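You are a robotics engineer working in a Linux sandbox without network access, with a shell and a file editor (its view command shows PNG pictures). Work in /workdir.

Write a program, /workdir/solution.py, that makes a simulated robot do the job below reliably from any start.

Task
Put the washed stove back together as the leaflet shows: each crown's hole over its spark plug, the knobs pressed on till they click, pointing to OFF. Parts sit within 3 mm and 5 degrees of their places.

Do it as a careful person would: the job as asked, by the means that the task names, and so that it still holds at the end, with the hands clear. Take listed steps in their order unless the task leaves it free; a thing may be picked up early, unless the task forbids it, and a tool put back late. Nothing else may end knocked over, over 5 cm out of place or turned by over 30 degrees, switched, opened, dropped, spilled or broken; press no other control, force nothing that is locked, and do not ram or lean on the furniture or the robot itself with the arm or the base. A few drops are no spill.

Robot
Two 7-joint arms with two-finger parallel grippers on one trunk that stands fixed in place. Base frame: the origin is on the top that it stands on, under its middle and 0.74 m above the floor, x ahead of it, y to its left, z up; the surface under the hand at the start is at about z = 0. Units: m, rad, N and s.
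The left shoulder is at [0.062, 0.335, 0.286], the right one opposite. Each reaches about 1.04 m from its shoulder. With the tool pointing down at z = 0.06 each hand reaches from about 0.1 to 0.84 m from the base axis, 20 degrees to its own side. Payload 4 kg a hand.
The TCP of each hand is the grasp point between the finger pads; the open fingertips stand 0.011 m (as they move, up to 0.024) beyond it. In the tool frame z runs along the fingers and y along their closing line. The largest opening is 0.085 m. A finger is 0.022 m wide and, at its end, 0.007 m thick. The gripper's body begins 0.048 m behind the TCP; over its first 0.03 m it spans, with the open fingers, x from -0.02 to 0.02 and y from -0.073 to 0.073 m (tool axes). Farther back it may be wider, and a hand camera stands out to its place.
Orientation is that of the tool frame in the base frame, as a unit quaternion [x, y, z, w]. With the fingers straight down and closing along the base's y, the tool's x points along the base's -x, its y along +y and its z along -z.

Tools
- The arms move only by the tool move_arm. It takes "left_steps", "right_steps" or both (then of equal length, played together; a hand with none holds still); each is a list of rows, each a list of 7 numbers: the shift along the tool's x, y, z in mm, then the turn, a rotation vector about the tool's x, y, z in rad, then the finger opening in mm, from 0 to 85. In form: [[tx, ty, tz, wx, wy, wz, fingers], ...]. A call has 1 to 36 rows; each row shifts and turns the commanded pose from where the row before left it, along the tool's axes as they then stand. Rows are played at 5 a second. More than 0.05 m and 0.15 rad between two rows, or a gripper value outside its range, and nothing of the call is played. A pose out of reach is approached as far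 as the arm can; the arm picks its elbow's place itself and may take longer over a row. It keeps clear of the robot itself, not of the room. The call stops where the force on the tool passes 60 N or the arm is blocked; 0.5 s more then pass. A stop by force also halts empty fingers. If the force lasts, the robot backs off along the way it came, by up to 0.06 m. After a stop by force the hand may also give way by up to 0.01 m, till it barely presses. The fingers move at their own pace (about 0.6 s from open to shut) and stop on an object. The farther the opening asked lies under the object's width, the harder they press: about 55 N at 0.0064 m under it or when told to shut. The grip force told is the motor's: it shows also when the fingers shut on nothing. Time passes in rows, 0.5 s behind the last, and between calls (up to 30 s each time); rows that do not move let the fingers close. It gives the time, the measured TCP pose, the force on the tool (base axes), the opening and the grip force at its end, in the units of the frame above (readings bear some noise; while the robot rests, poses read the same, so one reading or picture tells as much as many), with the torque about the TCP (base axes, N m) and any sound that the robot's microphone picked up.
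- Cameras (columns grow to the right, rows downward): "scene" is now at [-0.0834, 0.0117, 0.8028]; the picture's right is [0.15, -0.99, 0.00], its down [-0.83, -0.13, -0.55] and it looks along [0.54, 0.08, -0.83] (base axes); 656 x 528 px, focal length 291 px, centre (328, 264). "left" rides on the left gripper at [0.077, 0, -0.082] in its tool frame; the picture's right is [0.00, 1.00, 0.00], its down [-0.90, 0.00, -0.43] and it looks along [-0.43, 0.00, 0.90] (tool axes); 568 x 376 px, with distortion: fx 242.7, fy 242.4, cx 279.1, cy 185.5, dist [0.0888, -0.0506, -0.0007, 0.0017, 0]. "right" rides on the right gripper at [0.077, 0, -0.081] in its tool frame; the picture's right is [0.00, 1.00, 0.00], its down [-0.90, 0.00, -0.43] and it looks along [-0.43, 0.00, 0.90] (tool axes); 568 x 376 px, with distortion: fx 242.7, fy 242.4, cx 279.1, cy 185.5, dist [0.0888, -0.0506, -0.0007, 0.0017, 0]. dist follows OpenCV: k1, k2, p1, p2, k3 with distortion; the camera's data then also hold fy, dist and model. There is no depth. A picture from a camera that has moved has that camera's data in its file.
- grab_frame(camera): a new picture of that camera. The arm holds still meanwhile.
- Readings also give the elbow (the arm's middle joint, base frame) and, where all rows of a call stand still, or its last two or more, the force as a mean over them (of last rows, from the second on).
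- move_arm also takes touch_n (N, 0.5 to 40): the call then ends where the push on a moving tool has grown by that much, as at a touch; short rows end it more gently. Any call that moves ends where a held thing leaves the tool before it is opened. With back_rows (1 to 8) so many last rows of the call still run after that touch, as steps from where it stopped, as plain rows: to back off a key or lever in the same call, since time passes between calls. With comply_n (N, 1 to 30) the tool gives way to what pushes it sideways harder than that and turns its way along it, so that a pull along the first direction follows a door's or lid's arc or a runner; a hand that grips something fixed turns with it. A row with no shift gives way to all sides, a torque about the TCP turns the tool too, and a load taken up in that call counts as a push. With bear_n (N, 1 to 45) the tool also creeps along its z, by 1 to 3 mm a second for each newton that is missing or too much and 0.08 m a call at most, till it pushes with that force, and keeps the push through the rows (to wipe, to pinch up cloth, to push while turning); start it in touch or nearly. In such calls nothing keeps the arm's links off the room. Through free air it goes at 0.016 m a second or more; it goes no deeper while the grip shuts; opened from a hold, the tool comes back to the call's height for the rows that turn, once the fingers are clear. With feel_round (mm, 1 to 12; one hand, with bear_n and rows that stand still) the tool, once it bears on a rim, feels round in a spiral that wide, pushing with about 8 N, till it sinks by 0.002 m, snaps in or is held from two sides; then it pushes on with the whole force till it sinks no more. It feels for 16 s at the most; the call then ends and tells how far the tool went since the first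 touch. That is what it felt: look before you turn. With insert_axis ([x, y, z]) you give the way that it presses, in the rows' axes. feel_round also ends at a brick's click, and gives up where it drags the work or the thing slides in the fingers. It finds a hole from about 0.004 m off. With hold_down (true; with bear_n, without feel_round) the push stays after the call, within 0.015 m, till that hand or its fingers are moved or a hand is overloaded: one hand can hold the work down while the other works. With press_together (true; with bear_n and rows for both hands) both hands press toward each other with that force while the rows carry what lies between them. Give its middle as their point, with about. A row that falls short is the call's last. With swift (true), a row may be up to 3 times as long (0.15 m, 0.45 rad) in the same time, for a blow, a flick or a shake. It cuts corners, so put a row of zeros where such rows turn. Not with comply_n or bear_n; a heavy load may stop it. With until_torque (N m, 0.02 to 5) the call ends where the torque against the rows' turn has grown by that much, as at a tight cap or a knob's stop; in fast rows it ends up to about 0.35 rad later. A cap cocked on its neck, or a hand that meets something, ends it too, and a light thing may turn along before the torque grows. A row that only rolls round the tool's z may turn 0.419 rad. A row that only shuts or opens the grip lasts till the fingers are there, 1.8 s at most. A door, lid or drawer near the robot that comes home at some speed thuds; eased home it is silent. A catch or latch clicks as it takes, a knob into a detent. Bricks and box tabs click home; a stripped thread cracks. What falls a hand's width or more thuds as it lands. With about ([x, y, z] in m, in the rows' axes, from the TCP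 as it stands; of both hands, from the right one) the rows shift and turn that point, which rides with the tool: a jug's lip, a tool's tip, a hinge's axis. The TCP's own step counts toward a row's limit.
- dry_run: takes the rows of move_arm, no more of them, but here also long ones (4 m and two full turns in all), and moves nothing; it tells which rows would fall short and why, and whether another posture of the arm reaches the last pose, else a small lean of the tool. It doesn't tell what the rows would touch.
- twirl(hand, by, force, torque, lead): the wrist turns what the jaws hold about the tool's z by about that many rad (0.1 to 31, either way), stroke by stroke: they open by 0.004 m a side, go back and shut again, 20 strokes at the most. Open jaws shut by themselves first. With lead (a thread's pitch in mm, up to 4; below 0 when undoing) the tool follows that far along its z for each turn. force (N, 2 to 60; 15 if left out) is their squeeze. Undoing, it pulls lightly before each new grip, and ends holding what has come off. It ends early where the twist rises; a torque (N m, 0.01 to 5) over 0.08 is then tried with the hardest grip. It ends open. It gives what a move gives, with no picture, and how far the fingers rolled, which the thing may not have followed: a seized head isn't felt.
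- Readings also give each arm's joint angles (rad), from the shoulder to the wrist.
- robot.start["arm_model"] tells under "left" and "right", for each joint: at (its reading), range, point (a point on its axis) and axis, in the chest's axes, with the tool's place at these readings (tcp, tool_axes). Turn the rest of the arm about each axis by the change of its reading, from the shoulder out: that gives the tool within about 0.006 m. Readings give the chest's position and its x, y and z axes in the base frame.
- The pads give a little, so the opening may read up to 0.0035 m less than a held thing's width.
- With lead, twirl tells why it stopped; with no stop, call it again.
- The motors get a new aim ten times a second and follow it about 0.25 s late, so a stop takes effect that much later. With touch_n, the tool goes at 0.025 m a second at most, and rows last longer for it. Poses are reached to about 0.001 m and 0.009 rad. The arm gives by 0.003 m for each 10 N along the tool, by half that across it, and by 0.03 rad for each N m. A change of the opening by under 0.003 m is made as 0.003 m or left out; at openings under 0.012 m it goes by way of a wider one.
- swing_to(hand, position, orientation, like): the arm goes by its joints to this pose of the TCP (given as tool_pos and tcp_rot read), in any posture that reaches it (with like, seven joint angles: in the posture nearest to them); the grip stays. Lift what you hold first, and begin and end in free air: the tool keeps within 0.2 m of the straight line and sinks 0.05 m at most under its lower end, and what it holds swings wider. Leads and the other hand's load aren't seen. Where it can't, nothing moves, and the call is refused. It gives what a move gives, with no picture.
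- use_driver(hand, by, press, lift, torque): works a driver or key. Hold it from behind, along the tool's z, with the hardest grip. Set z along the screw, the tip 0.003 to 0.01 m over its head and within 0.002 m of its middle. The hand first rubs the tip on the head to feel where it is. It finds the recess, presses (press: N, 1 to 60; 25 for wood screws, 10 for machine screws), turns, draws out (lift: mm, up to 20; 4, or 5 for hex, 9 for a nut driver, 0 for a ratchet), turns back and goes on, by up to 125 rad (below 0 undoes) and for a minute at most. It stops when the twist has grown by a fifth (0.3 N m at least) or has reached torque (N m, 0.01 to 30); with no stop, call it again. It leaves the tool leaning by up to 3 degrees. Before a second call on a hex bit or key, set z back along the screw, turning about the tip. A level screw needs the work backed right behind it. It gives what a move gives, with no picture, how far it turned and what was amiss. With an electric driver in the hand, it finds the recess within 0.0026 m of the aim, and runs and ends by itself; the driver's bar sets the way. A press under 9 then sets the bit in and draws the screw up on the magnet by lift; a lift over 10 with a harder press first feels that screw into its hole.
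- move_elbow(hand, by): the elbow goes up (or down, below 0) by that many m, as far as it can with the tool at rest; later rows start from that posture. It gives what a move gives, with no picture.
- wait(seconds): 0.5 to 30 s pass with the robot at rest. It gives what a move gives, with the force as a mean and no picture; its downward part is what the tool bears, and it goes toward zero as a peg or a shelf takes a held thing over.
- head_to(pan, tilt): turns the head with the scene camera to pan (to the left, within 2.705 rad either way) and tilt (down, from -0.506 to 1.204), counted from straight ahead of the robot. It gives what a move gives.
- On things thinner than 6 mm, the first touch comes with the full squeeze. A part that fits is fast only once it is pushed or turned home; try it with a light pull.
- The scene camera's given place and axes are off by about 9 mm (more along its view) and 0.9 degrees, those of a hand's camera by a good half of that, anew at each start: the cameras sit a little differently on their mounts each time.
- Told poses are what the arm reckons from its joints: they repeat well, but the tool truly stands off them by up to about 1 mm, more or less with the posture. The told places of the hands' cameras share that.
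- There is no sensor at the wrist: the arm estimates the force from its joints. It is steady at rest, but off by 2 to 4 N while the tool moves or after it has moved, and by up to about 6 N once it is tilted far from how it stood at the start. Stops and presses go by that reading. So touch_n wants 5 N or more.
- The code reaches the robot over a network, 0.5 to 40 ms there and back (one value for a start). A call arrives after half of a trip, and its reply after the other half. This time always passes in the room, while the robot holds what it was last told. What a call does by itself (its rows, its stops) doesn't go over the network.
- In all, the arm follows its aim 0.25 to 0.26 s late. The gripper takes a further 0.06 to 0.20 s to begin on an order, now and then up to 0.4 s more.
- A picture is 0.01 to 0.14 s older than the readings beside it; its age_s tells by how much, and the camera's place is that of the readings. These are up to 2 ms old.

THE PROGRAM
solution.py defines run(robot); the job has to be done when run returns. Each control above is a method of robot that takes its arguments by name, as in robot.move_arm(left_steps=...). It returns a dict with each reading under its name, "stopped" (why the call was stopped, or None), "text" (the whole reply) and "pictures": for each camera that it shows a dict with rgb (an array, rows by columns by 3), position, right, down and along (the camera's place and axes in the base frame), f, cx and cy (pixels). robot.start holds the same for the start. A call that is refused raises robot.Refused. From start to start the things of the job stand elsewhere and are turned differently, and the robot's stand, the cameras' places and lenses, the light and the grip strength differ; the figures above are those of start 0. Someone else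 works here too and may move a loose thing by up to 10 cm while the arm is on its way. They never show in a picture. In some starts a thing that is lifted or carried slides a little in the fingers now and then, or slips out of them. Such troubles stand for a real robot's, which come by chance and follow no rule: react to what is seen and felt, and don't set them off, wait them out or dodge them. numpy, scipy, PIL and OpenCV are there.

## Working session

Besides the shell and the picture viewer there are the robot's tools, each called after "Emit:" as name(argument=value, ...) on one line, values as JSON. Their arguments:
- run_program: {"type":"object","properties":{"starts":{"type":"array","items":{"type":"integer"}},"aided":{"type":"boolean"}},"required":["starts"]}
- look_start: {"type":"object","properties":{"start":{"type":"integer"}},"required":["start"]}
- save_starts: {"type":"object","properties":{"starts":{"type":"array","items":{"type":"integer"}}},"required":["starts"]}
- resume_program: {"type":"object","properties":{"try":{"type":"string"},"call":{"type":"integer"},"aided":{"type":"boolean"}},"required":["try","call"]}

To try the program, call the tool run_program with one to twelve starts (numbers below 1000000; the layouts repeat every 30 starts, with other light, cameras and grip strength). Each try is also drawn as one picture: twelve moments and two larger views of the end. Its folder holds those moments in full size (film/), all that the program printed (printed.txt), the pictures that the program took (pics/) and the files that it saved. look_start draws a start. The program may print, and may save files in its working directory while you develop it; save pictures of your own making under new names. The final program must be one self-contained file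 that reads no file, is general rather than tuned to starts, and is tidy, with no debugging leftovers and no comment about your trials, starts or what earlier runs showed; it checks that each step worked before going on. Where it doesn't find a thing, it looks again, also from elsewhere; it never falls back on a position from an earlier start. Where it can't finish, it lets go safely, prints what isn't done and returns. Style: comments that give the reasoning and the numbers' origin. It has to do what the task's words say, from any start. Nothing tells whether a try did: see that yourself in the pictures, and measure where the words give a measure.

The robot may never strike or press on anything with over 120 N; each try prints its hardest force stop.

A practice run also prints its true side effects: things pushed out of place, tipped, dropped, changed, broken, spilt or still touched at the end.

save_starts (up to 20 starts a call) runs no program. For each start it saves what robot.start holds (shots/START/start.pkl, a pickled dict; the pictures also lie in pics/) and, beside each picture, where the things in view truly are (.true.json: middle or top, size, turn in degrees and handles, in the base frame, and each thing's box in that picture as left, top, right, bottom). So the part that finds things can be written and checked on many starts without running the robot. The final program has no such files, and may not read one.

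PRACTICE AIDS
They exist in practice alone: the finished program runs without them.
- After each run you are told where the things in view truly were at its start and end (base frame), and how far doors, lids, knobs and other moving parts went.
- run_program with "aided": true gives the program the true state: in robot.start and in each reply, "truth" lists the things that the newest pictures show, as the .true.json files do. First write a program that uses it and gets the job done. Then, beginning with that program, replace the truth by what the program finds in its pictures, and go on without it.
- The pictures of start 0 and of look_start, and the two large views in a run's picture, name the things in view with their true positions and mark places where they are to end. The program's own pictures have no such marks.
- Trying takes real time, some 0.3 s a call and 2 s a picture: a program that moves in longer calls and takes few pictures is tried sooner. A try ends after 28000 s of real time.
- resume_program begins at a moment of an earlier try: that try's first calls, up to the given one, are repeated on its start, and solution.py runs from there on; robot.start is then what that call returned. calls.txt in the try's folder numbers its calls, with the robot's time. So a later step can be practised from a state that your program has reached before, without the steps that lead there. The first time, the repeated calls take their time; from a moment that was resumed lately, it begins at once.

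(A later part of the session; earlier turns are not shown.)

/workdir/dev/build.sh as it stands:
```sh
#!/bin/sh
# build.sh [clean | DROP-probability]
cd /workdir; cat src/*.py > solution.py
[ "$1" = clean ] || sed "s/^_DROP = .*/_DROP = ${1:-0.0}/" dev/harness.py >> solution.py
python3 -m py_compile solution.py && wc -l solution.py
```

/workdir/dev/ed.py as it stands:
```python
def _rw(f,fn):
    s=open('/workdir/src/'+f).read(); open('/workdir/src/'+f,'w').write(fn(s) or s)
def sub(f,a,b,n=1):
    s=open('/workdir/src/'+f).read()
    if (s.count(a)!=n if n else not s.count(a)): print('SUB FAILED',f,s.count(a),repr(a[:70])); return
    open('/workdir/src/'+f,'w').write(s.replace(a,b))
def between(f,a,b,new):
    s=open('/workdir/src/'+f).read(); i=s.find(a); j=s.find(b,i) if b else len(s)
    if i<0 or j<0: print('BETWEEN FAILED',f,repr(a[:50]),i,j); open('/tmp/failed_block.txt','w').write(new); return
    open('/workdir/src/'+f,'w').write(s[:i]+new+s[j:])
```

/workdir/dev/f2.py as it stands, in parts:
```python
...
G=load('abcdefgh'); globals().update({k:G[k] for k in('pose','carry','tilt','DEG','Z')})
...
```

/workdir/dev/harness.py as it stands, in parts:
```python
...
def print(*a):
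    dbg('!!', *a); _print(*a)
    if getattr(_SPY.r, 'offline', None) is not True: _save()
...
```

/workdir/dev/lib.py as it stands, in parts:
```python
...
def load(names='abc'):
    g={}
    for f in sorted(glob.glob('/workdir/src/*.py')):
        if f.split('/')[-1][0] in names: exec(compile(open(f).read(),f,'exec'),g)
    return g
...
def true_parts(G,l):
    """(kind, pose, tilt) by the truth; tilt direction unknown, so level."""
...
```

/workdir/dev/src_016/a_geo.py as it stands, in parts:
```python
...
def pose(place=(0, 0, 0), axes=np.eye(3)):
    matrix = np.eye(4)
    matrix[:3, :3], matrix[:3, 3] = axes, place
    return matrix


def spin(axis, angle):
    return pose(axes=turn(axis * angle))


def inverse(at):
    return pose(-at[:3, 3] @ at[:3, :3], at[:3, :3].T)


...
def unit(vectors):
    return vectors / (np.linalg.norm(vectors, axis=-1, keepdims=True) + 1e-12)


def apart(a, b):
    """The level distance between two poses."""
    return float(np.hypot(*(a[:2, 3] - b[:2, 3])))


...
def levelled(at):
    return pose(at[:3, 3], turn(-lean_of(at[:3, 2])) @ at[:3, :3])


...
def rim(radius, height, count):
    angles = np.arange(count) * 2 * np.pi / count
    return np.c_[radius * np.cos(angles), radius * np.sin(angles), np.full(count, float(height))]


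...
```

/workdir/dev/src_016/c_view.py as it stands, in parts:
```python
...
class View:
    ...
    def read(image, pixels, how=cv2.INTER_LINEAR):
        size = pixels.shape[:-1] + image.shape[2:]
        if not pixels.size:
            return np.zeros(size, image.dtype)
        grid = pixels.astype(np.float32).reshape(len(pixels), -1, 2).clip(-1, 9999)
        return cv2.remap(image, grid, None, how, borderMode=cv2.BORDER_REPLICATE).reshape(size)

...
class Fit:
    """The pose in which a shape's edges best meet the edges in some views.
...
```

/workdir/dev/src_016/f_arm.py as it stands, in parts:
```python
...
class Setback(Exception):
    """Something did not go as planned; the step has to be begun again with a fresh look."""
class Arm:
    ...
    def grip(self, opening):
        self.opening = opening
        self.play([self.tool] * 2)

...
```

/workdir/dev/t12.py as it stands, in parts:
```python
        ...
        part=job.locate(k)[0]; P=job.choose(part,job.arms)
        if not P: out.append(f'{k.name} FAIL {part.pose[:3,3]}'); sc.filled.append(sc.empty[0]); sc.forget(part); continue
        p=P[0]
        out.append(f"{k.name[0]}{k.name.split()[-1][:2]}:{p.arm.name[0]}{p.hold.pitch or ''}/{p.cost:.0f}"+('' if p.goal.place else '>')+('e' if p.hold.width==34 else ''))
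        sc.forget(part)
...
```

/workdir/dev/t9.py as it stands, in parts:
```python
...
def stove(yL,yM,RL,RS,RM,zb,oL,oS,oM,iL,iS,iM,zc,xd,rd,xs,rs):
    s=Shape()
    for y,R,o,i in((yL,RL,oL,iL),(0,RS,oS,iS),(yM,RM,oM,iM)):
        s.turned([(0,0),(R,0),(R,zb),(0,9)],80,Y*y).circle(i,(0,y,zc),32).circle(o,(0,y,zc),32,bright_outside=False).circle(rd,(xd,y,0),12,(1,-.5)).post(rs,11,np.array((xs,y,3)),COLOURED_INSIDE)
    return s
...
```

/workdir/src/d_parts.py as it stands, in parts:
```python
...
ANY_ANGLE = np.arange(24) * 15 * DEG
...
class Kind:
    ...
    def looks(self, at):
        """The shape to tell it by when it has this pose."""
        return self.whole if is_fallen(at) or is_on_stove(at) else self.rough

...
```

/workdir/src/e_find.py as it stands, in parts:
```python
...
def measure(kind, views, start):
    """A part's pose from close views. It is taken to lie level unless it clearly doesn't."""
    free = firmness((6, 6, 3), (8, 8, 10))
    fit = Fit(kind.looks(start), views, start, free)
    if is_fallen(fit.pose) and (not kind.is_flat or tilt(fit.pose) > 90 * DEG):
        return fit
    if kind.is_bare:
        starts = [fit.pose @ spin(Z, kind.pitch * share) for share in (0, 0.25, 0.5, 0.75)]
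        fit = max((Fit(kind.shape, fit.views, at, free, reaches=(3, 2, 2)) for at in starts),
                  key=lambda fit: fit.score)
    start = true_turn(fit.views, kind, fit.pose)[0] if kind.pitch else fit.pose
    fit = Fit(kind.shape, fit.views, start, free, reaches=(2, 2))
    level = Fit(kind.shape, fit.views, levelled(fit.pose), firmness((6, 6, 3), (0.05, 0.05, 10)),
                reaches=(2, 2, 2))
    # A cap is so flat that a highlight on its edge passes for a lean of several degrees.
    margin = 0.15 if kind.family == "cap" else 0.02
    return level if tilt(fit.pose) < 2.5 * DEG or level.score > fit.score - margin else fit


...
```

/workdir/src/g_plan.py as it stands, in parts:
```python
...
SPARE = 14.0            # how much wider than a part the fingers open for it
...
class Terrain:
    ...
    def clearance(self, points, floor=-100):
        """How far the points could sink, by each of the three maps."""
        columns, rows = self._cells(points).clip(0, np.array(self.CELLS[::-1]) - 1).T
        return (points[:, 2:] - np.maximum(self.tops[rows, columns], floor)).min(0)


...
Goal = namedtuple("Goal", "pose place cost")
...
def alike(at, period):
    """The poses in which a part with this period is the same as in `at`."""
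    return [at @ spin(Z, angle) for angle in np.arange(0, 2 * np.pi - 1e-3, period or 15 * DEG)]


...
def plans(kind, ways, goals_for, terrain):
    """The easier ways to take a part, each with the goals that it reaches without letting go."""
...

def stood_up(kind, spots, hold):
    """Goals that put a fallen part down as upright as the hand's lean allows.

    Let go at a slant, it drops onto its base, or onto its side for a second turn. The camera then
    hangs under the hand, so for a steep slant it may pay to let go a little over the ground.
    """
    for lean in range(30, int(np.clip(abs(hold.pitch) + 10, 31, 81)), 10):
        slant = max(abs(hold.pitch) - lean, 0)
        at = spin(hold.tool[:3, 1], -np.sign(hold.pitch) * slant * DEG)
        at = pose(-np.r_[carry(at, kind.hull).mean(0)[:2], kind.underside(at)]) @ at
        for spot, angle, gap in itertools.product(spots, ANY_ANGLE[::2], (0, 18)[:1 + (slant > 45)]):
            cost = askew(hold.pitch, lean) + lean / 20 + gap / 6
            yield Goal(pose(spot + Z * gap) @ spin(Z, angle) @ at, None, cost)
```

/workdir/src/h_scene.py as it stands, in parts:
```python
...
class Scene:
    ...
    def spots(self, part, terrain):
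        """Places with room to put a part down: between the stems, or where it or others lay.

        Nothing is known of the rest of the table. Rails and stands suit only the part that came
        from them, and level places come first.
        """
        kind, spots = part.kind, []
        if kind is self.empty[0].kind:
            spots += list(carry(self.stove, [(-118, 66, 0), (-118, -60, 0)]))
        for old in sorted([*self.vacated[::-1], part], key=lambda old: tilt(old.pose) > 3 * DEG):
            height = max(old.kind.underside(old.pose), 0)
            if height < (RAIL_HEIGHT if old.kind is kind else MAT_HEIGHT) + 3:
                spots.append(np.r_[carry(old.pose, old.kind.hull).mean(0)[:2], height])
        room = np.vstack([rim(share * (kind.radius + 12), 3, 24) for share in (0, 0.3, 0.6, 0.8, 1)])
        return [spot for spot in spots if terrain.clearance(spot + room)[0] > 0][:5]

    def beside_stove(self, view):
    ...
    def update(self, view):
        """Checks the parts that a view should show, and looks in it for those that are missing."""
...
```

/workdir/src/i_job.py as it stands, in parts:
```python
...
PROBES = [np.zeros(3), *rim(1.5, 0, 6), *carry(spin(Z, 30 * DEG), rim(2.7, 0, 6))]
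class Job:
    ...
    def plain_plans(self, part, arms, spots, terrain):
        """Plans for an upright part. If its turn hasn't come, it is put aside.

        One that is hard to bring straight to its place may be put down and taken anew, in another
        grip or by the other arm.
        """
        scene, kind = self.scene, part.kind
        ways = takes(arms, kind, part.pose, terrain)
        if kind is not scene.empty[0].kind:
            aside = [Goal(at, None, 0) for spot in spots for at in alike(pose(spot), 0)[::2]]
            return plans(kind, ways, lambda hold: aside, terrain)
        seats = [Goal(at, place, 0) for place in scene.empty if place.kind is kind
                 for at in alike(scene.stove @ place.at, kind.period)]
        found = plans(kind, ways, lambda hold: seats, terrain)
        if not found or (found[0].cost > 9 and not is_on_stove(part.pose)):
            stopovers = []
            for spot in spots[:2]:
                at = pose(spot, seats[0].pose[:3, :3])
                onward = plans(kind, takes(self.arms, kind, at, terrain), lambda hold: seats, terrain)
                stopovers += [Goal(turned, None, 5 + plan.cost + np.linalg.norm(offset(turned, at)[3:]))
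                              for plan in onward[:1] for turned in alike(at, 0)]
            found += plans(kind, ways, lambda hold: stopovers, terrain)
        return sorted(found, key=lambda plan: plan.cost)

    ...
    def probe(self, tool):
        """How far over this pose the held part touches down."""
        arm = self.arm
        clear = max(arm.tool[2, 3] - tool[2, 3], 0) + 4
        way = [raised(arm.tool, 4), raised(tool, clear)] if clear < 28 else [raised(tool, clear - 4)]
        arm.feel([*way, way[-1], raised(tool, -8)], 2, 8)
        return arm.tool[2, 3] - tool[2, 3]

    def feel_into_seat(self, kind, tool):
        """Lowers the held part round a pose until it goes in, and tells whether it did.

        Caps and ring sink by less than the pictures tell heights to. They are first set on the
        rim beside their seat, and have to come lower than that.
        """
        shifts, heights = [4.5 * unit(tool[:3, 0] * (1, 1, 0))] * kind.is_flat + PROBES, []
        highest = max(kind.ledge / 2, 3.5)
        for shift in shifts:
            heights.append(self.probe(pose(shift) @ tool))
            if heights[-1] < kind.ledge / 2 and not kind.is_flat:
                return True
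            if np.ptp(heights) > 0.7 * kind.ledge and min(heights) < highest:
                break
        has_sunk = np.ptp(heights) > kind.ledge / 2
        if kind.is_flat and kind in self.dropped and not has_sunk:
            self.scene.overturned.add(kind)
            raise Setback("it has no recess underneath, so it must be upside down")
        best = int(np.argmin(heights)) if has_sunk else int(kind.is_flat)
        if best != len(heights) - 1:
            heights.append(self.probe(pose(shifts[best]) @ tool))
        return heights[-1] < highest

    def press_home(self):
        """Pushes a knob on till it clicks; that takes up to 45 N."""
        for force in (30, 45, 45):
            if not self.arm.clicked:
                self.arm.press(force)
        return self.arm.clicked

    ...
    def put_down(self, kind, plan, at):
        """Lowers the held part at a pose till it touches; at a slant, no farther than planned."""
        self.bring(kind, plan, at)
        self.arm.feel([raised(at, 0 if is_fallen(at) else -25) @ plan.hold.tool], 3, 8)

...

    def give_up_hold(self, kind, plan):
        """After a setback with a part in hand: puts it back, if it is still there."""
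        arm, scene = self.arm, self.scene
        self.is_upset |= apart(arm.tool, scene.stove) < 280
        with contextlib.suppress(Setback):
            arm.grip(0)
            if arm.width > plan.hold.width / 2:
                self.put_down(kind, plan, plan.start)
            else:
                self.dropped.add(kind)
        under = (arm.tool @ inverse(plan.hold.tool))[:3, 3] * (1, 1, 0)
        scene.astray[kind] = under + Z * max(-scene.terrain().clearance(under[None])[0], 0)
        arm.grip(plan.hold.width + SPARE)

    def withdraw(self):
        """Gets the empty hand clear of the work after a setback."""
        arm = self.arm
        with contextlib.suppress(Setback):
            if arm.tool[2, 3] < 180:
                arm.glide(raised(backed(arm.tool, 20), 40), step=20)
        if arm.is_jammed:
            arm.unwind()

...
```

View /workdir/m.png

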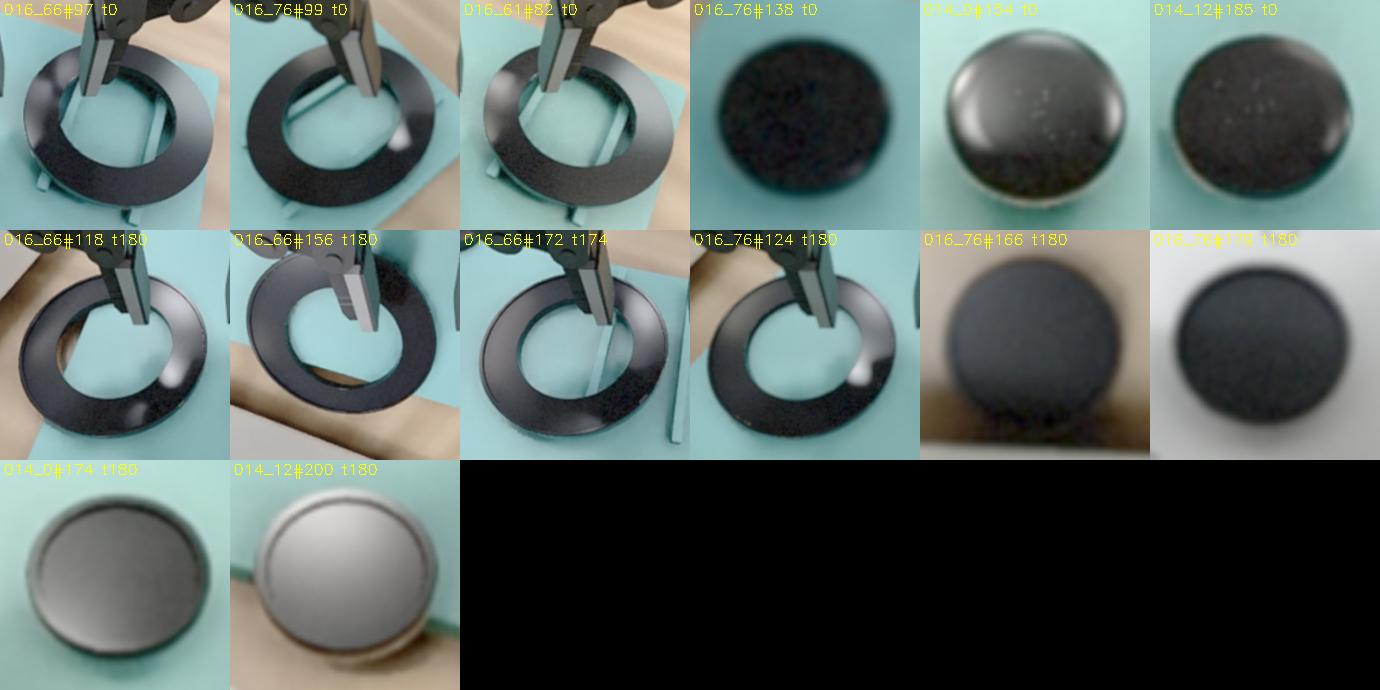

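```bash
cd /workdir/dev && python3 - <<'E'
from ed import *
between('i_job.py',"    def feel_into_seat(","    def press_home","""    def feel_into_seat(self, kind, tool):
        \"\"\"Lowers the held part round a pose until it goes in, and tells whether it did.

        Caps and ring sink by less than the pictures tell heights to. They are first set on the
        rim beside their seat, and have to come lower than that.
        \"\"\"
        aside, highest = 4.5 * unit(tool[:3, 0] * (1, 1, 0)), max(kind.ledge / 2, 3.5)
        shifts, heights = [aside] * kind.is_flat + PROBES, []
        for shift in shifts:
            heights.append(self.probe(pose(shift) @ tool))
            if heights[-1] < kind.ledge / 2 and not kind.is_flat:
                return True
            if np.ptp(heights) > 0.7 * kind.ledge and min(heights) < highest:
                break
        best = int(np.argmin(heights) if np.ptp(heights) > kind.ledge / 2 else kind.is_flat)
        seat = pose(shifts[best]) @ tool
        if kind.is_flat and kind in self.dropped:
            # The first touch may only have levelled it in the fingers, so the rim is felt again.
            on_rim = self.probe(pose(-aside) @ seat)
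            heights.append(self.probe(seat))
            if on_rim - heights[-1] < kind.ledge / 2:
                self.scene.overturned.add(kind)
                raise Setback("it has no recess underneath, so it must be upside down")
        elif best != len(heights) - 1:
            heights.append(self.probe(seat))
        return heights[-1] < highest

""")
between('i_job.py',"    def give_up_hold(","    def withdraw","""    def give_up_hold(self, kind, plan):
        \"\"\"After a setback with a part in hand: puts it down in the open, if it is still there.\"\"\"
        arm, scene, terrain = self.arm, self.scene, self.scene.terrain()
        self.is_upset |= apart(arm.tool, scene.stove) < 280
        with contextlib.suppress(Setback):
            arm.grip(0)
            if arm.width > plan.hold.width / 2:
                goals = set_aside(scene.spots(scene.vacated[-1], terrain))
                options = plans(kind, [plan], lambda hold: goals, terrain)
                self.put_down(kind, plan, options[0].goal.pose if options else plan.start)
            else:
                self.dropped.add(kind)
        under = (arm.tool @ inverse(plan.hold.tool))[:3, 3] * (1, 1, 0)
        scene.astray[kind] = under + Z * max(-terrain.clearance(under[None])[0], 0)
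        arm.grip(plan.hold.width + SPARE)

""")
sub('i_job.py',"""            aside = [Goal(at, None, 0) for spot in spots for at in alike(pose(spot), 0)[::2]]
            return plans(kind, ways, lambda hold: aside, terrain)
""","""            return plans(kind, ways, lambda hold: set_aside(spots), terrain)
""")
sub('i_job.py',"""                goals = set_aside(scene.spots(scene.vacated[-1], terrain))
                options = plans(kind, [plan], lambda hold: goals, terrain)
""","""                spots = scene.spots(scene.vacated[-1], terrain)
                options = plans(kind, [plan], lambda hold: set_aside(spots), terrain)
""")
sub('g_plan.py',"def stood_up(","""def set_aside(spots):
    \"\"\"Goals that put an upright part down, turned any way.\"\"\"
    return [Goal(pose(spot) @ spin(Z, angle), None, 0) for spot in spots for angle in ANY_ANGLE[::2]]


def stood_up(""")
sub('e_find.py',"""    fit = Fit(kind.shape, fit.views, start, free, reaches=(2, 2))
    level = Fit(kind.shape, fit.views, levelled(fit.pose),""","""    shape = kind.looks(start) if kind.is_flat else kind.shape
    fit = Fit(shape, fit.views, start, free, reaches=(2, 2))
    level = Fit(shape, fit.views, levelled(fit.pose),""")
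E
export OMP_NUM_THREADS=1; rm -f falls.pkl; python3 p2.py 014_start0,014_start9,014_start12,014_start3,016_start61,016_start72,016_start69,016_start66 'trivet|knob|crown|ring' 2>&1 | cut -c1-170
```

```text
start0 47 medium crown [415. -90.  70.] t21 318 c0.1 right w55.0 pitch0 lean 21->0 slant 0 at [399. -40.  73.] 0s
start0 74 small crown [318. -97.  87.] t179 331 c40.7 right w47.2 pitch120 lean 60->60 slant 60 at [ 343. -185.   24.] 1s
start0 102 large crown [374. 348.   8.] t3 1443 c0.0 left w26.5 pitch0 lean 3->0 slant 0 at [335. 413.  12.] 1s
start0 130 ring [397. 228.  97.] t3 334 c0.3 left w21.1 pitch0 lean 3->0 slant 0 at [288. 547.  17.] 1s
start0 207 medium trivet [ 452. -265.   13.] t5 584 c0.8 right w6.9 pitch0 lean 5->0 slant 0 at [ 464. -351.    6.] 0s
start0 408 large trivet [437. 283.  55.] t50 766 c2.8 left w6.9 pitch32 lean 19->30 slant 2 at [ 464. -351.    8.] 1s
start0 474 knob [281.  69.  74.] t25 1192 c1.7 left w36 pitch24 lean 2->24 slant 0 at [ 333. -296.    7.] 1s
start9 47 medium crown [399. -78.  70.] t9 280 c0.1 right w55.0 pitch0 lean 9->0 slant 0 at [397. -47.  72.] 0s
start9 103 small crown [443.   7.  90.] t172 268 c40.7 right w47.2 pitch-112 lean 63->50 slant 62 at [ 374. -199.   45.] 1s
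start9 152 large crown [365. 336.  14.] t18 1771 c0.0 left w26.5 pitch0 lean 18->0 slant 0 at [331. 387.  11.] 1s
start9 180 ring [402. 226.  97.] t3 584 c0.3 left w21.1 pitch0 lean 3->0 slant 0 at [331. 387.  11.] 1s
start9 233 medium trivet [ 476. -299.   11.] t4 863 c0.1 right w6.9 pitch0 lean 4->0 slant 0 at [ 367. -192.   11.] 1s
start9 316 small trivet [442.  -9.  79.] t5 1271 c0.0 left w6.9 pitch0 lean 5->0 slant 0 at [ 367. -192.   11.] 1s
start9 346 large trivet [360. 351.  69.] t176 0 [] 0s
start9 425 knob [245. 365.   8.] t1 248 c1.5 left w12.5 pitch-16 lean 16->16 slant 0 at [245. 365.   8.] 0s
start9 459 knob [ 392. -137.   17.] t100 416 c9.6 right w36 pitch-56 lean 44->40 slant 16 at [ 289. -388.   11.] 1s
start12 47 medium crown [403. -15.  71.] t7 292 c0.1 right w55.0 pitch0 lean 7->0 slant 0 at [406.  16.  73.] 0s
start12 103 small crown [442.  68.  89.] t171 366 c39.5 right w47.2 pitch-112 lean 61->50 slant 62 at [ 368. -234.   45.] 1s
start12 131 large crown [370. 411.   8.] t1 1965 c0.0 left w26.5 pitch0 lean 1->0 slant 0 at [341. 455.   9.] 1s
start12 159 ring [409. 281.  96.] t2 735 c3.3 left w21.1 pitch0 lean 2->0 slant 0 at [341. 455.   9.] 1s
start12 233 medium trivet [ 468. -374.    4.] t5 1251 c0.2 right w6.9 pitch0 lean 5->0 slant 0 at [ 468. -375.    0.] 1s
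start12 248 medium trivet [ 456. -352.    6.] t7 1255 c0.2 right w6.9 pitch0 lean 7->0 slant 0 at [ 456. -354.    0.] 1s
start12 319 small trivet [451.  35.  96.] t40 1020 c5.6 right w6.9 pitch40 lean 22->40 slant 0 at [341. 455.   9.] 1s
start12 402 large trivet [348. 525.  69.] t176 639 c30.5 left w6.9 pitch112 lean 65->70 slant 42 at [338. 529.  55.] 1s
start12 484 knob [226. 521.  27.] t124 330 c12.7 right w36 pitch-64 lean 60->40 slant 24 at [ 368. -223.   18.] 1s
start12 516 knob [299.   1.  66.] t1 1138 c0.0 left w12.5 pitch0 lean 1->0 slant 0 at [ 365. -138.    7.] 1s
start12 551 knob [ 387. -276.   34.] t179 437 c43.3 left w36 pitch-120 lean 59->50 slant 70 at [374. 415.  45.] 1s
start3 47 medium crown [413. -74.  71.] t4 244 c0.3 right w55.0 pitch0 lean 4->0 slant 0 at [410. -36.  72.] 0s
start3 77 small crown [383. -94.  70.] t37 417 c2.6 right w47.2 pitch-32 lean 7->30 slant 2 at [ 347. -178.    9.] 1s
start3 104 large crown [370. 325.  31.] t39 1070 c3.1 left w26.5 pitch-32 lean 8->30 slant 2 at [346. 386.  14.] 1s
start3 183 medium trivet [423. -61.  68.] t3 0 [] 1s
start3 215 small trivet [ 474. -158.    7.] t0 1237 c0.0 right w6.9 pitch0 lean 0->0 slant 0 at [ 347. -178.    9.] 1s
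start3 245 large trivet [447. 442.   7.] t0 546 c0.1 left w6.9 pitch0 lean 0->0 slant 0 at [447. 442.   7.] 0s
start3 285 knob [288.  11.  66.] t1 844 c0.0 right w12.5 pitch0 lean 1->0 slant 0 at [ 347. -178.    9.] 1s
start3 324 knob [ 321. -224.   25.] t90 209 c12.4 left w36 pitch-72 lean 19->40 slant 32 at [144. 375.  10.] 1s
start61 289 medium trivet [ 487. -200.   38.] t31 1105 c2.5 right w6.9 pitch16 lean 15->16 slant 0 at [292.  19.  65.] 1s
start72 269 medium trivet [ 487. -154.   16.] t0 1913 c5.6 right w6.9 pitch0 lean 0->0 slant 0 at [289.  78.  65.] 2s
start69 327 medium trivet [ 463. -246.   12.] t5 184 c0.5 right w6.9 pitch0 lean 5->0 slant 0 at [397. -46.  65.] 0s
start69 347 medium trivet [403. -65.  67.] t3 372 c0.0 left w6.9 pitch0 lean 3->0 slant 0 at [397. -46.  65.] 0s
start69 392 small trivet [ 503. -269.   64.] t180 588 c35.0 right w6.9 pitch120 lean 60->70 slant 50 at [ 481. -213.   42.] 1s
start66 74 large crown [342. 396.   8.] t1 159 c0.0 left w26.5 pitch0 lean 1->0 slant 0 at [395. 206.  73.] 0s
start66 102 ring [398. 370.  16.] t179 1062 c38.0 left w21.1 pitch-120 lean 59->60 slant 60 at [269. 523.  63.] 1s
start66 177 ring [286. 489.  22.] t172 1215 c32.4 left w21.1 pitch-112 lean 61->60 slant 52 at [269. 522.  58.] 1s
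start66 192 ring [281. 514.  23.] t180 930 c38.5 left w21.1 pitch-120 lean 60->60 slant 60 at [284. 514.  62.] 1s
start66 207 ring [378. 389.  15.] t179 998 c38.1 left w21.1 pitch-120 lean 59->60 slant 60 at [281. 517.  62.] 1s
```

```bash
cd /workdir/dev && python3 - <<'E'
from ed import *
sub('h_scene.py',"""        room = np.vstack([rim(share * (kind.radius + 12), 3, 24) for share in (0, 0.3, 0.6, 0.8, 1)])
        return [spot for spot in spots if terrain.clearance(spot + room)[0] > 0][:5]
""","""        room = np.vstack([rim(radius, 3, 24) for radius in np.linspace(0, kind.radius, 5)])
        return [spot for spot in spots if terrain.clearance(spot + room)[-1] > 0][:5]
""")
s=open('p2.py').read()
s+="""    if not P:
        ter=sc.terrain(but=part); print('   spots',np.round(sc.spots(part,ter)).tolist(),'holds',len(list(G['holds'](k,at,True))),'takes',len(G['takes'](job.arms,k,at,ter,True)),'stove',sc.stove[:3,3].round(),[(s.kind.name,s.pose[:3,3].round().tolist()) for s in sc.loose])
"""
open('p2.py','w').write(s)
E
export OMP_NUM_THREADS=1; python3 p2.py 014_start9,014_start3,016_start61,016_start72 '346|183|289|269' 2>&1 | cut -c1-600
```

```text
start9 346 large trivet [360. 351.  69.] t176 0 [] 0s
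   spots [] holds 176 takes 88 stove [398.  75.  65.] [('knob', [234.0, 385.0, 7.0]), ('knob', [288.0, -390.0, 6.0]), ('knob', [367.0, -392.0, 6.0]), ('large trivet', [360.0, 351.0, 69.0])]
start3 183 medium trivet [423. -61.  68.] t3 0 [] 1s
   spots [] holds 264 takes 320 stove [404.  85.  65.] [('knob', [233.0, -370.0, 7.0]), ('knob', [380.0, -366.0, 7.0]), ('small trivet', [477.0, -190.0, 6.0]), ('large trivet', [477.0, 583.0, 6.0]), ('knob', [141.0, 374.0, -1.0]), ('medium trivet', [423.0, -61.0, 68.0])]
start61 289 medium trivet [ 487. -200.   38.] t31 1046 c2.7 right w6.9 pitch16 lean 15->16 slant 0 at [ 491. -363.    7.] 1s
start72 269 medium trivet [ 487. -154.   16.] t0 1858 c5.6 right w6.9 pitch0 lean 0->0 slant 0 at [ 366. -139.   11.] 2s
```

```bash
cd /workdir/dev && export OMP_NUM_THREADS=1; cat > /tmp/q.py <<'E'
import sys; sys.path.insert(0,'/workdir/dev')
from lib import *
G=load('abcdefgh'); globals().update({k:G[k] for k in('pose','carry','rim','Z')})
import collections
bad=collections.Counter(); 
for s in range(30):
    f=f'/workdir/shots/{s}/pics/000_scene.true.json'
    try: T=json.load(open(f))
    except Exception as e: print(s,e); continue
    T=T['things'] if isinstance(T,dict) and 'things' in T else T
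    st=next(t for t in T if t['name']=='table stove'); R=G['turn'](Z*np.radians(st['yaw']+90))
    stove=pose(np.r_[np.array(st['centre'][:2])*1000,64.7],R)@pose((32.3,-12,0)); sc=G['Scene'](stove)
    P=[G['Sighting'](k,p,1,None) for k,p,_ in true_parts(G,dict(truth=T))]
    sc.loose=[p for p in P if p.kind.family in('knob','trivet')]
    out=[]
    for p in P:
        ter=sc.terrain(but=p); room=np.vstack([rim(r,3,24) for r in np.linspace(0,p.kind.radius,5)])
        c=ter.clearance(p.pose[:3,3]+room)
        if c[-1]<0: out.append(f"{p.kind.name}{'!' if c[0]<0 else ''}")
    print(s,len(P),out)
E
python3 /tmp/q.py
```

```text
0 13 []
1 13 []
2 12 []
3 13 []
4 13 []
5 13 []
6 13 ['small trivet']
7 13 []
8 13 ['small trivet']
9 13 []
10 12 []
11 13 []
12 13 []
13 13 []
14 13 []
15 13 []
16 13 []
17 13 ['knob']
18 13 []
19 13 []
20 12 []
21 13 []
22 12 []
23 12 []
24 13 []
25 13 []
26 13 []
27 13 ['small trivet']
28 13 []
29 13 []
```

```bash
cd /workdir/dev && python3 - <<'E'
from ed import *
sub('h_scene.py',"""        room = np.vstack([rim(radius, 3, 24) for radius in np.linspace(0, kind.radius, 5)])
        return [spot for spot in spots if terrain.clearance(spot + room)[-1] > 0][:5]
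""","""        room = np.vstack([rim(radius, 3, 48) for radius in np.arange(kind.radius + 4, 0, -8)])
        roomy = [spot for spot in spots if terrain.clearance(spot + room)[-1] > 0]
        return (roomy or [spot for spot in spots if terrain.clearance(spot + room)[0] > 0])[:5]
""")
E
cd /workdir; dev/build.sh 0.9
```

```text
2137 solution.py
```

Emit:
run_program(starts=[31,34,37,43], aided=true)

```text
start 31: the program ran to its end; ended at 1159 s after 637 calls; force stops 0; side effects: none; picture: runs/017_start31/film.png
truly, at the start (base frame, m): table stove middle [0.377, 0.092, 0.045], turned -89.0 degrees; stove ring middle [0.285, 0.516, 0.019], turned -90.0 degrees; large stove crown middle [0.34, 0.384, 0.027], turned -15.0 degrees; centre stove cap middle [0.52, 0.365, 0.018], turned -90.0 degrees; large trivet middle [0.478, 0.574, 0.037], turned -49.0 degrees; small stove crown middle [0.229, -0.405, 0.011], turned 127.0 degrees; small stove cap middle [0.275, -0.19, 0.018], turned -90.0 degrees; small trivet middle [0.485, -0.2, 0.037], turned -105.0 degrees; medium stove crown middle [0.365, -0.275, 0.02], turned 60.0 degrees; medium stove cap middle [0.275, -0.28, 0.018], turned -90.0 degrees; medium trivet middle [0.492, -0.363, 0.037], turned -104.0 degrees; stove knob middle [0.15, 0.386, 0.014], turned -160.0 degrees; stove knob middle [0.159, -0.236, 0.014], turned -9.0 degrees; stove knob middle [0.341, -0.358, 0.022], turned 5.0 degrees; stove leaflet middle [0.64, 0.09, 0.133], turned -90.0 degrees; teal trivet board middle [0.385, -0.27, 0.009], turned -90.0 degrees
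truly, at the end (base frame, m): table stove middle [0.377, 0.092, 0.045], turned -89.0 degrees; stove ring middle [0.406, 0.213, 0.099], turned -146.0 degrees; large stove crown middle [0.406, 0.212, 0.092], turned -49.0 degrees; centre stove cap middle [0.406, 0.213, 0.112], turned 166.0 degrees; large trivet middle [0.408, 0.213, 0.095], turned -89.0 degrees; small stove crown middle [0.41, 0.08, 0.084], turned 41.0 degrees; small stove cap middle [0.41, 0.08, 0.096], turned -10.0 degrees; small trivet middle [0.409, 0.08, 0.095], turned 91.0 degrees; medium stove cap middle [0.411, -0.041, 0.098], turned 153.0 degrees; medium trivet middle [0.412, -0.04, 0.095], turned 0.0 degrees; stove knob middle [0.279, 0.21, 0.082], turned -89.0 degrees; stove knob middle [0.281, 0.078, 0.082], turned -89.0 degrees; stove knob middle [0.283, -0.043, 0.082], turned -89.0 degrees; yellow t-shirt middle [0.174, -0.6, 0.022], its own corners (two of the hem, then the upper outer ends) [[0.224, -0.576, 0.003], [0.169, -0.606, 0.002], [0.141, -0.538, 0.001], [0.217, -0.715, 0.001]], the middle of its top edge [0.128, -0.635, 0.002], 22% lying open; teal burner board middle [0.385, 0.45, 0.009], turned -90.0 degrees; towel middle [0.179, 0.796, 0.024], its own corners [[0.228, 0.734, 0.02], [0.117, 0.678, 0.004], [0.186, 0.742, 0.064], [0.291, 0.967, 0.001]], 24% lying open
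medium crown: it slipped out of the fingers
small crown: it slipped out of the fingers
large crown: it slipped out of the fingers
ring: it slipped out of the fingers
small cap: it slipped out of the fingers
medium cap: it slipped out of the fingers
medium cap: it has no recess underneath, so it must be upside down
medium trivet: it slipped out of the fingers
small trivet: it slipped out of the fingers
knob: it slipped out of the fingers
knob: it slipped out of the fingers
knob: it slipped out of the fingers
the stove is put together

start 34: the program ran to its end; ended at 1627 s after 757 calls; force stops 0; side effects: stove trivet medium was dropped, not set down; stove ring was dropped, not set down; stove cap small was dropped, not set down; stove cap medium was dropped, not set down; picture: runs/017_start34/film.png
truly, at the start (base frame, m): table stove middle [0.386, 0.08, 0.045], turned -90.0 degrees; stove ring middle [0.296, 0.527, 0.019], turned -92.0 degrees; large stove crown middle [0.346, 0.394, 0.027], turned -17.0 degrees; centre stove cap middle [0.525, 0.368, 0.018], turned -92.0 degrees; large trivet middle [0.551, 0.521, 0.036], turned 11.0 degrees; small stove crown middle [0.379, -0.195, 0.019], turned -81.0 degrees; small stove cap middle [0.273, -0.196, 0.018], turned -88.0 degrees; small trivet middle [0.531, -0.216, 0.037], turned 96.0 degrees; medium stove crown middle [0.375, -0.278, 0.02], turned -164.0 degrees; medium stove cap middle [0.276, -0.286, 0.018], turned -88.0 degrees; medium trivet middle [0.546, -0.343, 0.036], turned -92.0 degrees; stove knob middle [0.152, 0.378, 0.014], turned -3.0 degrees; stove knob middle [0.395, -0.403, 0.02], turned 105.0 degrees; stove knob middle [0.327, -0.379, 0.022], turned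 -71.0 degrees; teal trivet board middle [0.385, -0.272, 0.009], turned -88.0 degrees; stove leaflet middle [0.644, 0.096, 0.133], turned -91.0 degrees
truly, at the end (base frame, m): table stove middle [0.386, 0.08, 0.045], turned -90.0 degrees; stove ring middle [0.418, 0.199, 0.099], turned -161.0 degrees; large stove crown middle [0.419, 0.199, 0.092], turned -51.0 degrees; centre stove cap middle [0.419, 0.2, 0.112], turned -11.0 degrees; large trivet middle [0.419, 0.2, 0.095], turned -90.0 degrees; small stove crown middle [0.419, 0.068, 0.084], turned 40.0 degrees; small stove cap middle [0.419, 0.068, 0.096], turned -102.0 degrees; small trivet middle [0.419, 0.068, 0.095], turned 89.0 degrees; medium stove crown middle [0.417, -0.053, 0.085], turned -21.0 degrees; medium stove cap middle [0.418, -0.054, 0.098], turned -51.0 degrees; medium trivet middle [0.417, -0.054, 0.095], turned -91.0 degrees; stove knob middle [0.291, 0.201, 0.082], turned -90.0 degrees; stove knob middle [0.601, -0.464, 0.013], turned -143.0 degrees; stove knob middle [0.344, -0.158, 0.021], turned 170.0 degrees; yellow t-shirt middle [0.174, -0.6, 0.022], its own corners (two of the hem, then the upper outer ends) [[0.224, -0.576, 0.003], [0.169, -0.606, 0.002], [0.141, -0.538, 0.001], [0.217, -0.715, 0.001]], the middle of its top edge [0.128, -0.635, 0.002], 22% lying open; teal burner board middle [0.394, 0.458, 0.009], turned -92.0 degrees
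medium crown: it slipped out of the fingers
small crown: it slipped out of the fingers
ring: it slipped out of the fingers
centre cap: it slipped out of the fingers
centre cap: it has no recess underneath, so it must be upside down
centre cap: it slipped out of the fingers
small cap: it slipped out of the fingers
small cap: it slipped out of the fingers
medium cap: it slipped out of the fingers
medium cap: it slipped out of the fingers
medium cap: it slipped out of the fingers
medium trivet: it slipped out of the fingers
small trivet: it slipped out of the fingers
large trivet: it slipped out of the fingers
knob: it slipped out of the fingers
knob: it slipped out of the fingers
knob: it slipped out of the fingers
knob: no grip reaches it
knob: it isn't where it was
knob: no grip reaches it
knob: it isn't where it was
knob: no grip reaches it
knob: it isn't where it was
knob: no grip reaches it
knob: no grip reaches it
knob: no grip reaches it
knob: no grip reaches it
knob: no grip reaches it
knob: no grip reaches it
the stove is put together

start 37: the program ran to its end; ended at 1691 s after 836 calls; force stops 0; side effects: stove trivet small was dropped, not set down; stove trivet medium was dropped, not set down; stove cap medium was dropped, not set down; picture: runs/017_start37/film.png
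truly, at the start (base frame, m): table stove middle [0.311, 0.093, 0.045], turned -94.0 degrees; stove ring middle [0.225, 0.517, 0.019], turned -88.0 degrees; large stove crown middle [0.283, 0.387, 0.027], turned -13.0 degrees; centre stove cap middle [0.464, 0.373, 0.018], turned -88.0 degrees; large trivet middle [0.399, 0.604, 0.035], turned 159.0 degrees; small stove crown middle [0.345, -0.213, 0.019], turned -33.0 degrees; small stove cap middle [0.24, -0.193, 0.018], turned -93.0 degrees; small trivet middle [0.449, -0.213, 0.037], turned -108.0 degrees; medium stove crown middle [0.347, -0.314, 0.02], turned -98.0 degrees; medium stove cap middle [0.235, -0.283, 0.018], turned -93.0 degrees; medium trivet middle [0.478, -0.351, 0.037], turned -93.0 degrees; stove knob middle [0.155, 0.393, 0.019], turned 19.0 degrees; stove knob middle [0.329, -0.399, 0.022], turned 159.0 degrees; stove knob middle [0.212, -0.367, 0.022], turned -178.0 degrees; stove leaflet middle [0.59, 0.09, 0.133], turned -90.0 degrees; teal trivet board middle [0.346, -0.278, 0.009], turned -93.0 degrees
truly, at the end (base frame, m): table stove middle [0.311, 0.093, 0.045], turned -94.0 degrees; stove ring middle [0.351, 0.211, 0.099], turned -162.0 degrees; large stove crown middle [0.353, 0.211, 0.092], turned -55.0 degrees; centre stove cap middle [0.22, 0.028, 0.069], turned -58.0 degrees; large trivet middle [0.351, 0.21, 0.095], turned 86.0 degrees; small stove crown middle [0.342, 0.079, 0.084], turned 37.0 degrees; small stove cap middle [0.341, 0.08, 0.096], turned -102.0 degrees; small trivet middle [0.343, 0.079, 0.095], turned -95.0 degrees; medium stove cap middle [0.334, -0.042, 0.098], turned -56.0 degrees; medium trivet middle [0.368, -0.157, 0.058], turned 139.0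 degrees; stove knob middle [0.215, 0.088, 0.082], turned -94.0 degrees; stove knob middle [0.224, 0.22, 0.082], turned -94.0 degrees; stove knob middle [0.206, -0.032, 0.082], turned -95.0 degrees; teal burner board middle [0.327, 0.454, 0.009], turned -88.0 degrees; yellow t-shirt middle [0.124, -0.6, 0.022], its own corners (two of the hem, then the upper outer ends) [[0.174, -0.576, 0.003], [0.119, -0.606, 0.002], [0.091, -0.538, 0.001], [0.167, -0.715, 0.001]], the middle of its top edge [0.078, -0.635, 0.002], 22% lying open; towel middle [0.129, 0.796, 0.024], its own corners [[0.178, 0.734, 0.02], [0.067, 0.678, 0.004], [0.136, 0.742, 0.064], [0.241, 0.967, 0.001]], 24% lying open
medium crown: it slipped out of the fingers
small crown: it slipped out of the fingers
large crown: it slipped out of the fingers
ring: it slipped out of the fingers
centre cap: it slipped out of the fingers
centre cap: it has no recess underneath, so it must be upside down
centre cap: the fingers met something on the way down
centre cap: it has no recess underneath, so it must be upside down
small crown: it has been shifted
centre cap: the two looks at it disagree
centre cap: it has no recess underneath, so it must be upside down
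small cap: it slipped out of the fingers
medium cap: it slipped out of the fingers
medium trivet: it slipped out of the fingers
medium trivet: no grip reaches it
medium trivet: no grip reaches it
medium trivet: no grip reaches it
medium trivet: the left arm fell short
medium trivet: no grip reaches it
medium trivet: the left arm fell short
small trivet: it slipped out of the fingers
small trivet: it slipped out of the fingers
large trivet: it slipped out of the fingers
knob: it slipped out of the fingers
knob: it slipped out of the fingers
the stove is put together

start 43: the program ran to its end; ended at 1356 s after 696 calls; force stops 0; side effects: none; picture: runs/017_start43/film.png
truly, at the start (base frame, m): table stove middle [0.375, 0.09, 0.045], turned -90.0 degrees; stove ring middle [0.289, 0.536, 0.019], turned -93.0 degrees; large stove crown middle [0.311, 0.39, 0.027], turned 80.0 degrees; centre stove cap middle [0.514, 0.371, 0.018], turned -93.0 degrees; large trivet middle [0.516, 0.493, 0.037], turned -77.0 degrees; small stove crown middle [0.35, -0.159, 0.019], turned -176.0 degrees; small stove cap middle [0.275, -0.19, 0.018], turned -90.0 degrees; small trivet middle [0.485, -0.2, 0.037], turned -105.0 degrees; medium stove crown middle [0.365, -0.275, 0.02], turned 60.0 degrees; medium stove cap middle [0.275, -0.28, 0.018], turned -90.0 degrees; medium trivet middle [0.5, -0.341, 0.037], turned 79.0 degrees; stove knob middle [0.207, 0.398, 0.019], turned -86.0 degrees; stove knob middle [0.355, -0.36, 0.022], turned -125.0 degrees; stove knob middle [0.27, -0.407, 0.018], turned -42.0 degrees; stove leaflet middle [0.642, 0.097, 0.133], turned -88.0 degrees; teal trivet board middle [0.385, -0.27, 0.009], turned -90.0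 degrees
truly, at the end (base frame, m): table stove middle [0.375, 0.09, 0.045], turned -90.0 degrees; stove ring middle [0.407, 0.209, 0.099], turned -158.0 degrees; large stove crown middle [0.406, 0.21, 0.092], turned -50.0 degrees; centre stove cap middle [0.405, 0.211, 0.112], turned -108.0 degrees; large trivet middle [0.407, 0.21, 0.095], turned -180.0 degrees; small stove crown middle [0.407, 0.078, 0.084], turned 39.0 degrees; small stove cap middle [0.407, 0.079, 0.096], turned -76.0 degrees; small trivet middle [0.408, 0.078, 0.095], turned -90.0 degrees; medium stove cap middle [0.408, -0.043, 0.098], turned -52.0 degrees; medium trivet middle [0.407, -0.043, 0.095], turned 90.0 degrees; stove knob middle [0.279, -0.043, 0.082], turned -90.0 degrees; stove knob middle [0.279, 0.078, 0.082], turned -90.0 degrees; stove knob middle [0.279, 0.21, 0.082], turned -90.0 degrees; yellow t-shirt middle [0.174, -0.6, 0.022], its own corners (two of the hem, then the upper outer ends) [[0.224, -0.576, 0.003], [0.169, -0.606, 0.002], [0.141, -0.538, 0.001], [0.217, -0.715, 0.001]], the middle of its top edge [0.128, -0.635, 0.002], 22% lying open; teal burner board middle [0.385, 0.464, 0.009], turned -93.0 degrees; towel middle [0.179, 0.796, 0.024], its own corners [[0.228, 0.734, 0.02], [0.117, 0.678, 0.004], [0.186, 0.742, 0.064], [0.291, 0.967, 0.001]], 24% lying open
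medium crown: it slipped out of the fingers
small crown: it slipped out of the fingers
small crown: no grip reaches it
small crown: no grip reaches it
large crown: it slipped out of the fingers
ring: it slipped out of the fingers
centre cap: it slipped out of the fingers
centre cap: it has no recess underneath, so it must be upside down
centre cap: it has no recess underneath, so it must be upside down
small cap: it slipped out of the fingers
medium cap: it slipped out of the fingers
medium trivet: it slipped out of the fingers
small trivet: it slipped out of the fingers
large trivet: it slipped out of the fingers
knob: it slipped out of the fingers
knob: it slipped out of the fingers
knob: it slipped out of the fingers
the stove is put together
```

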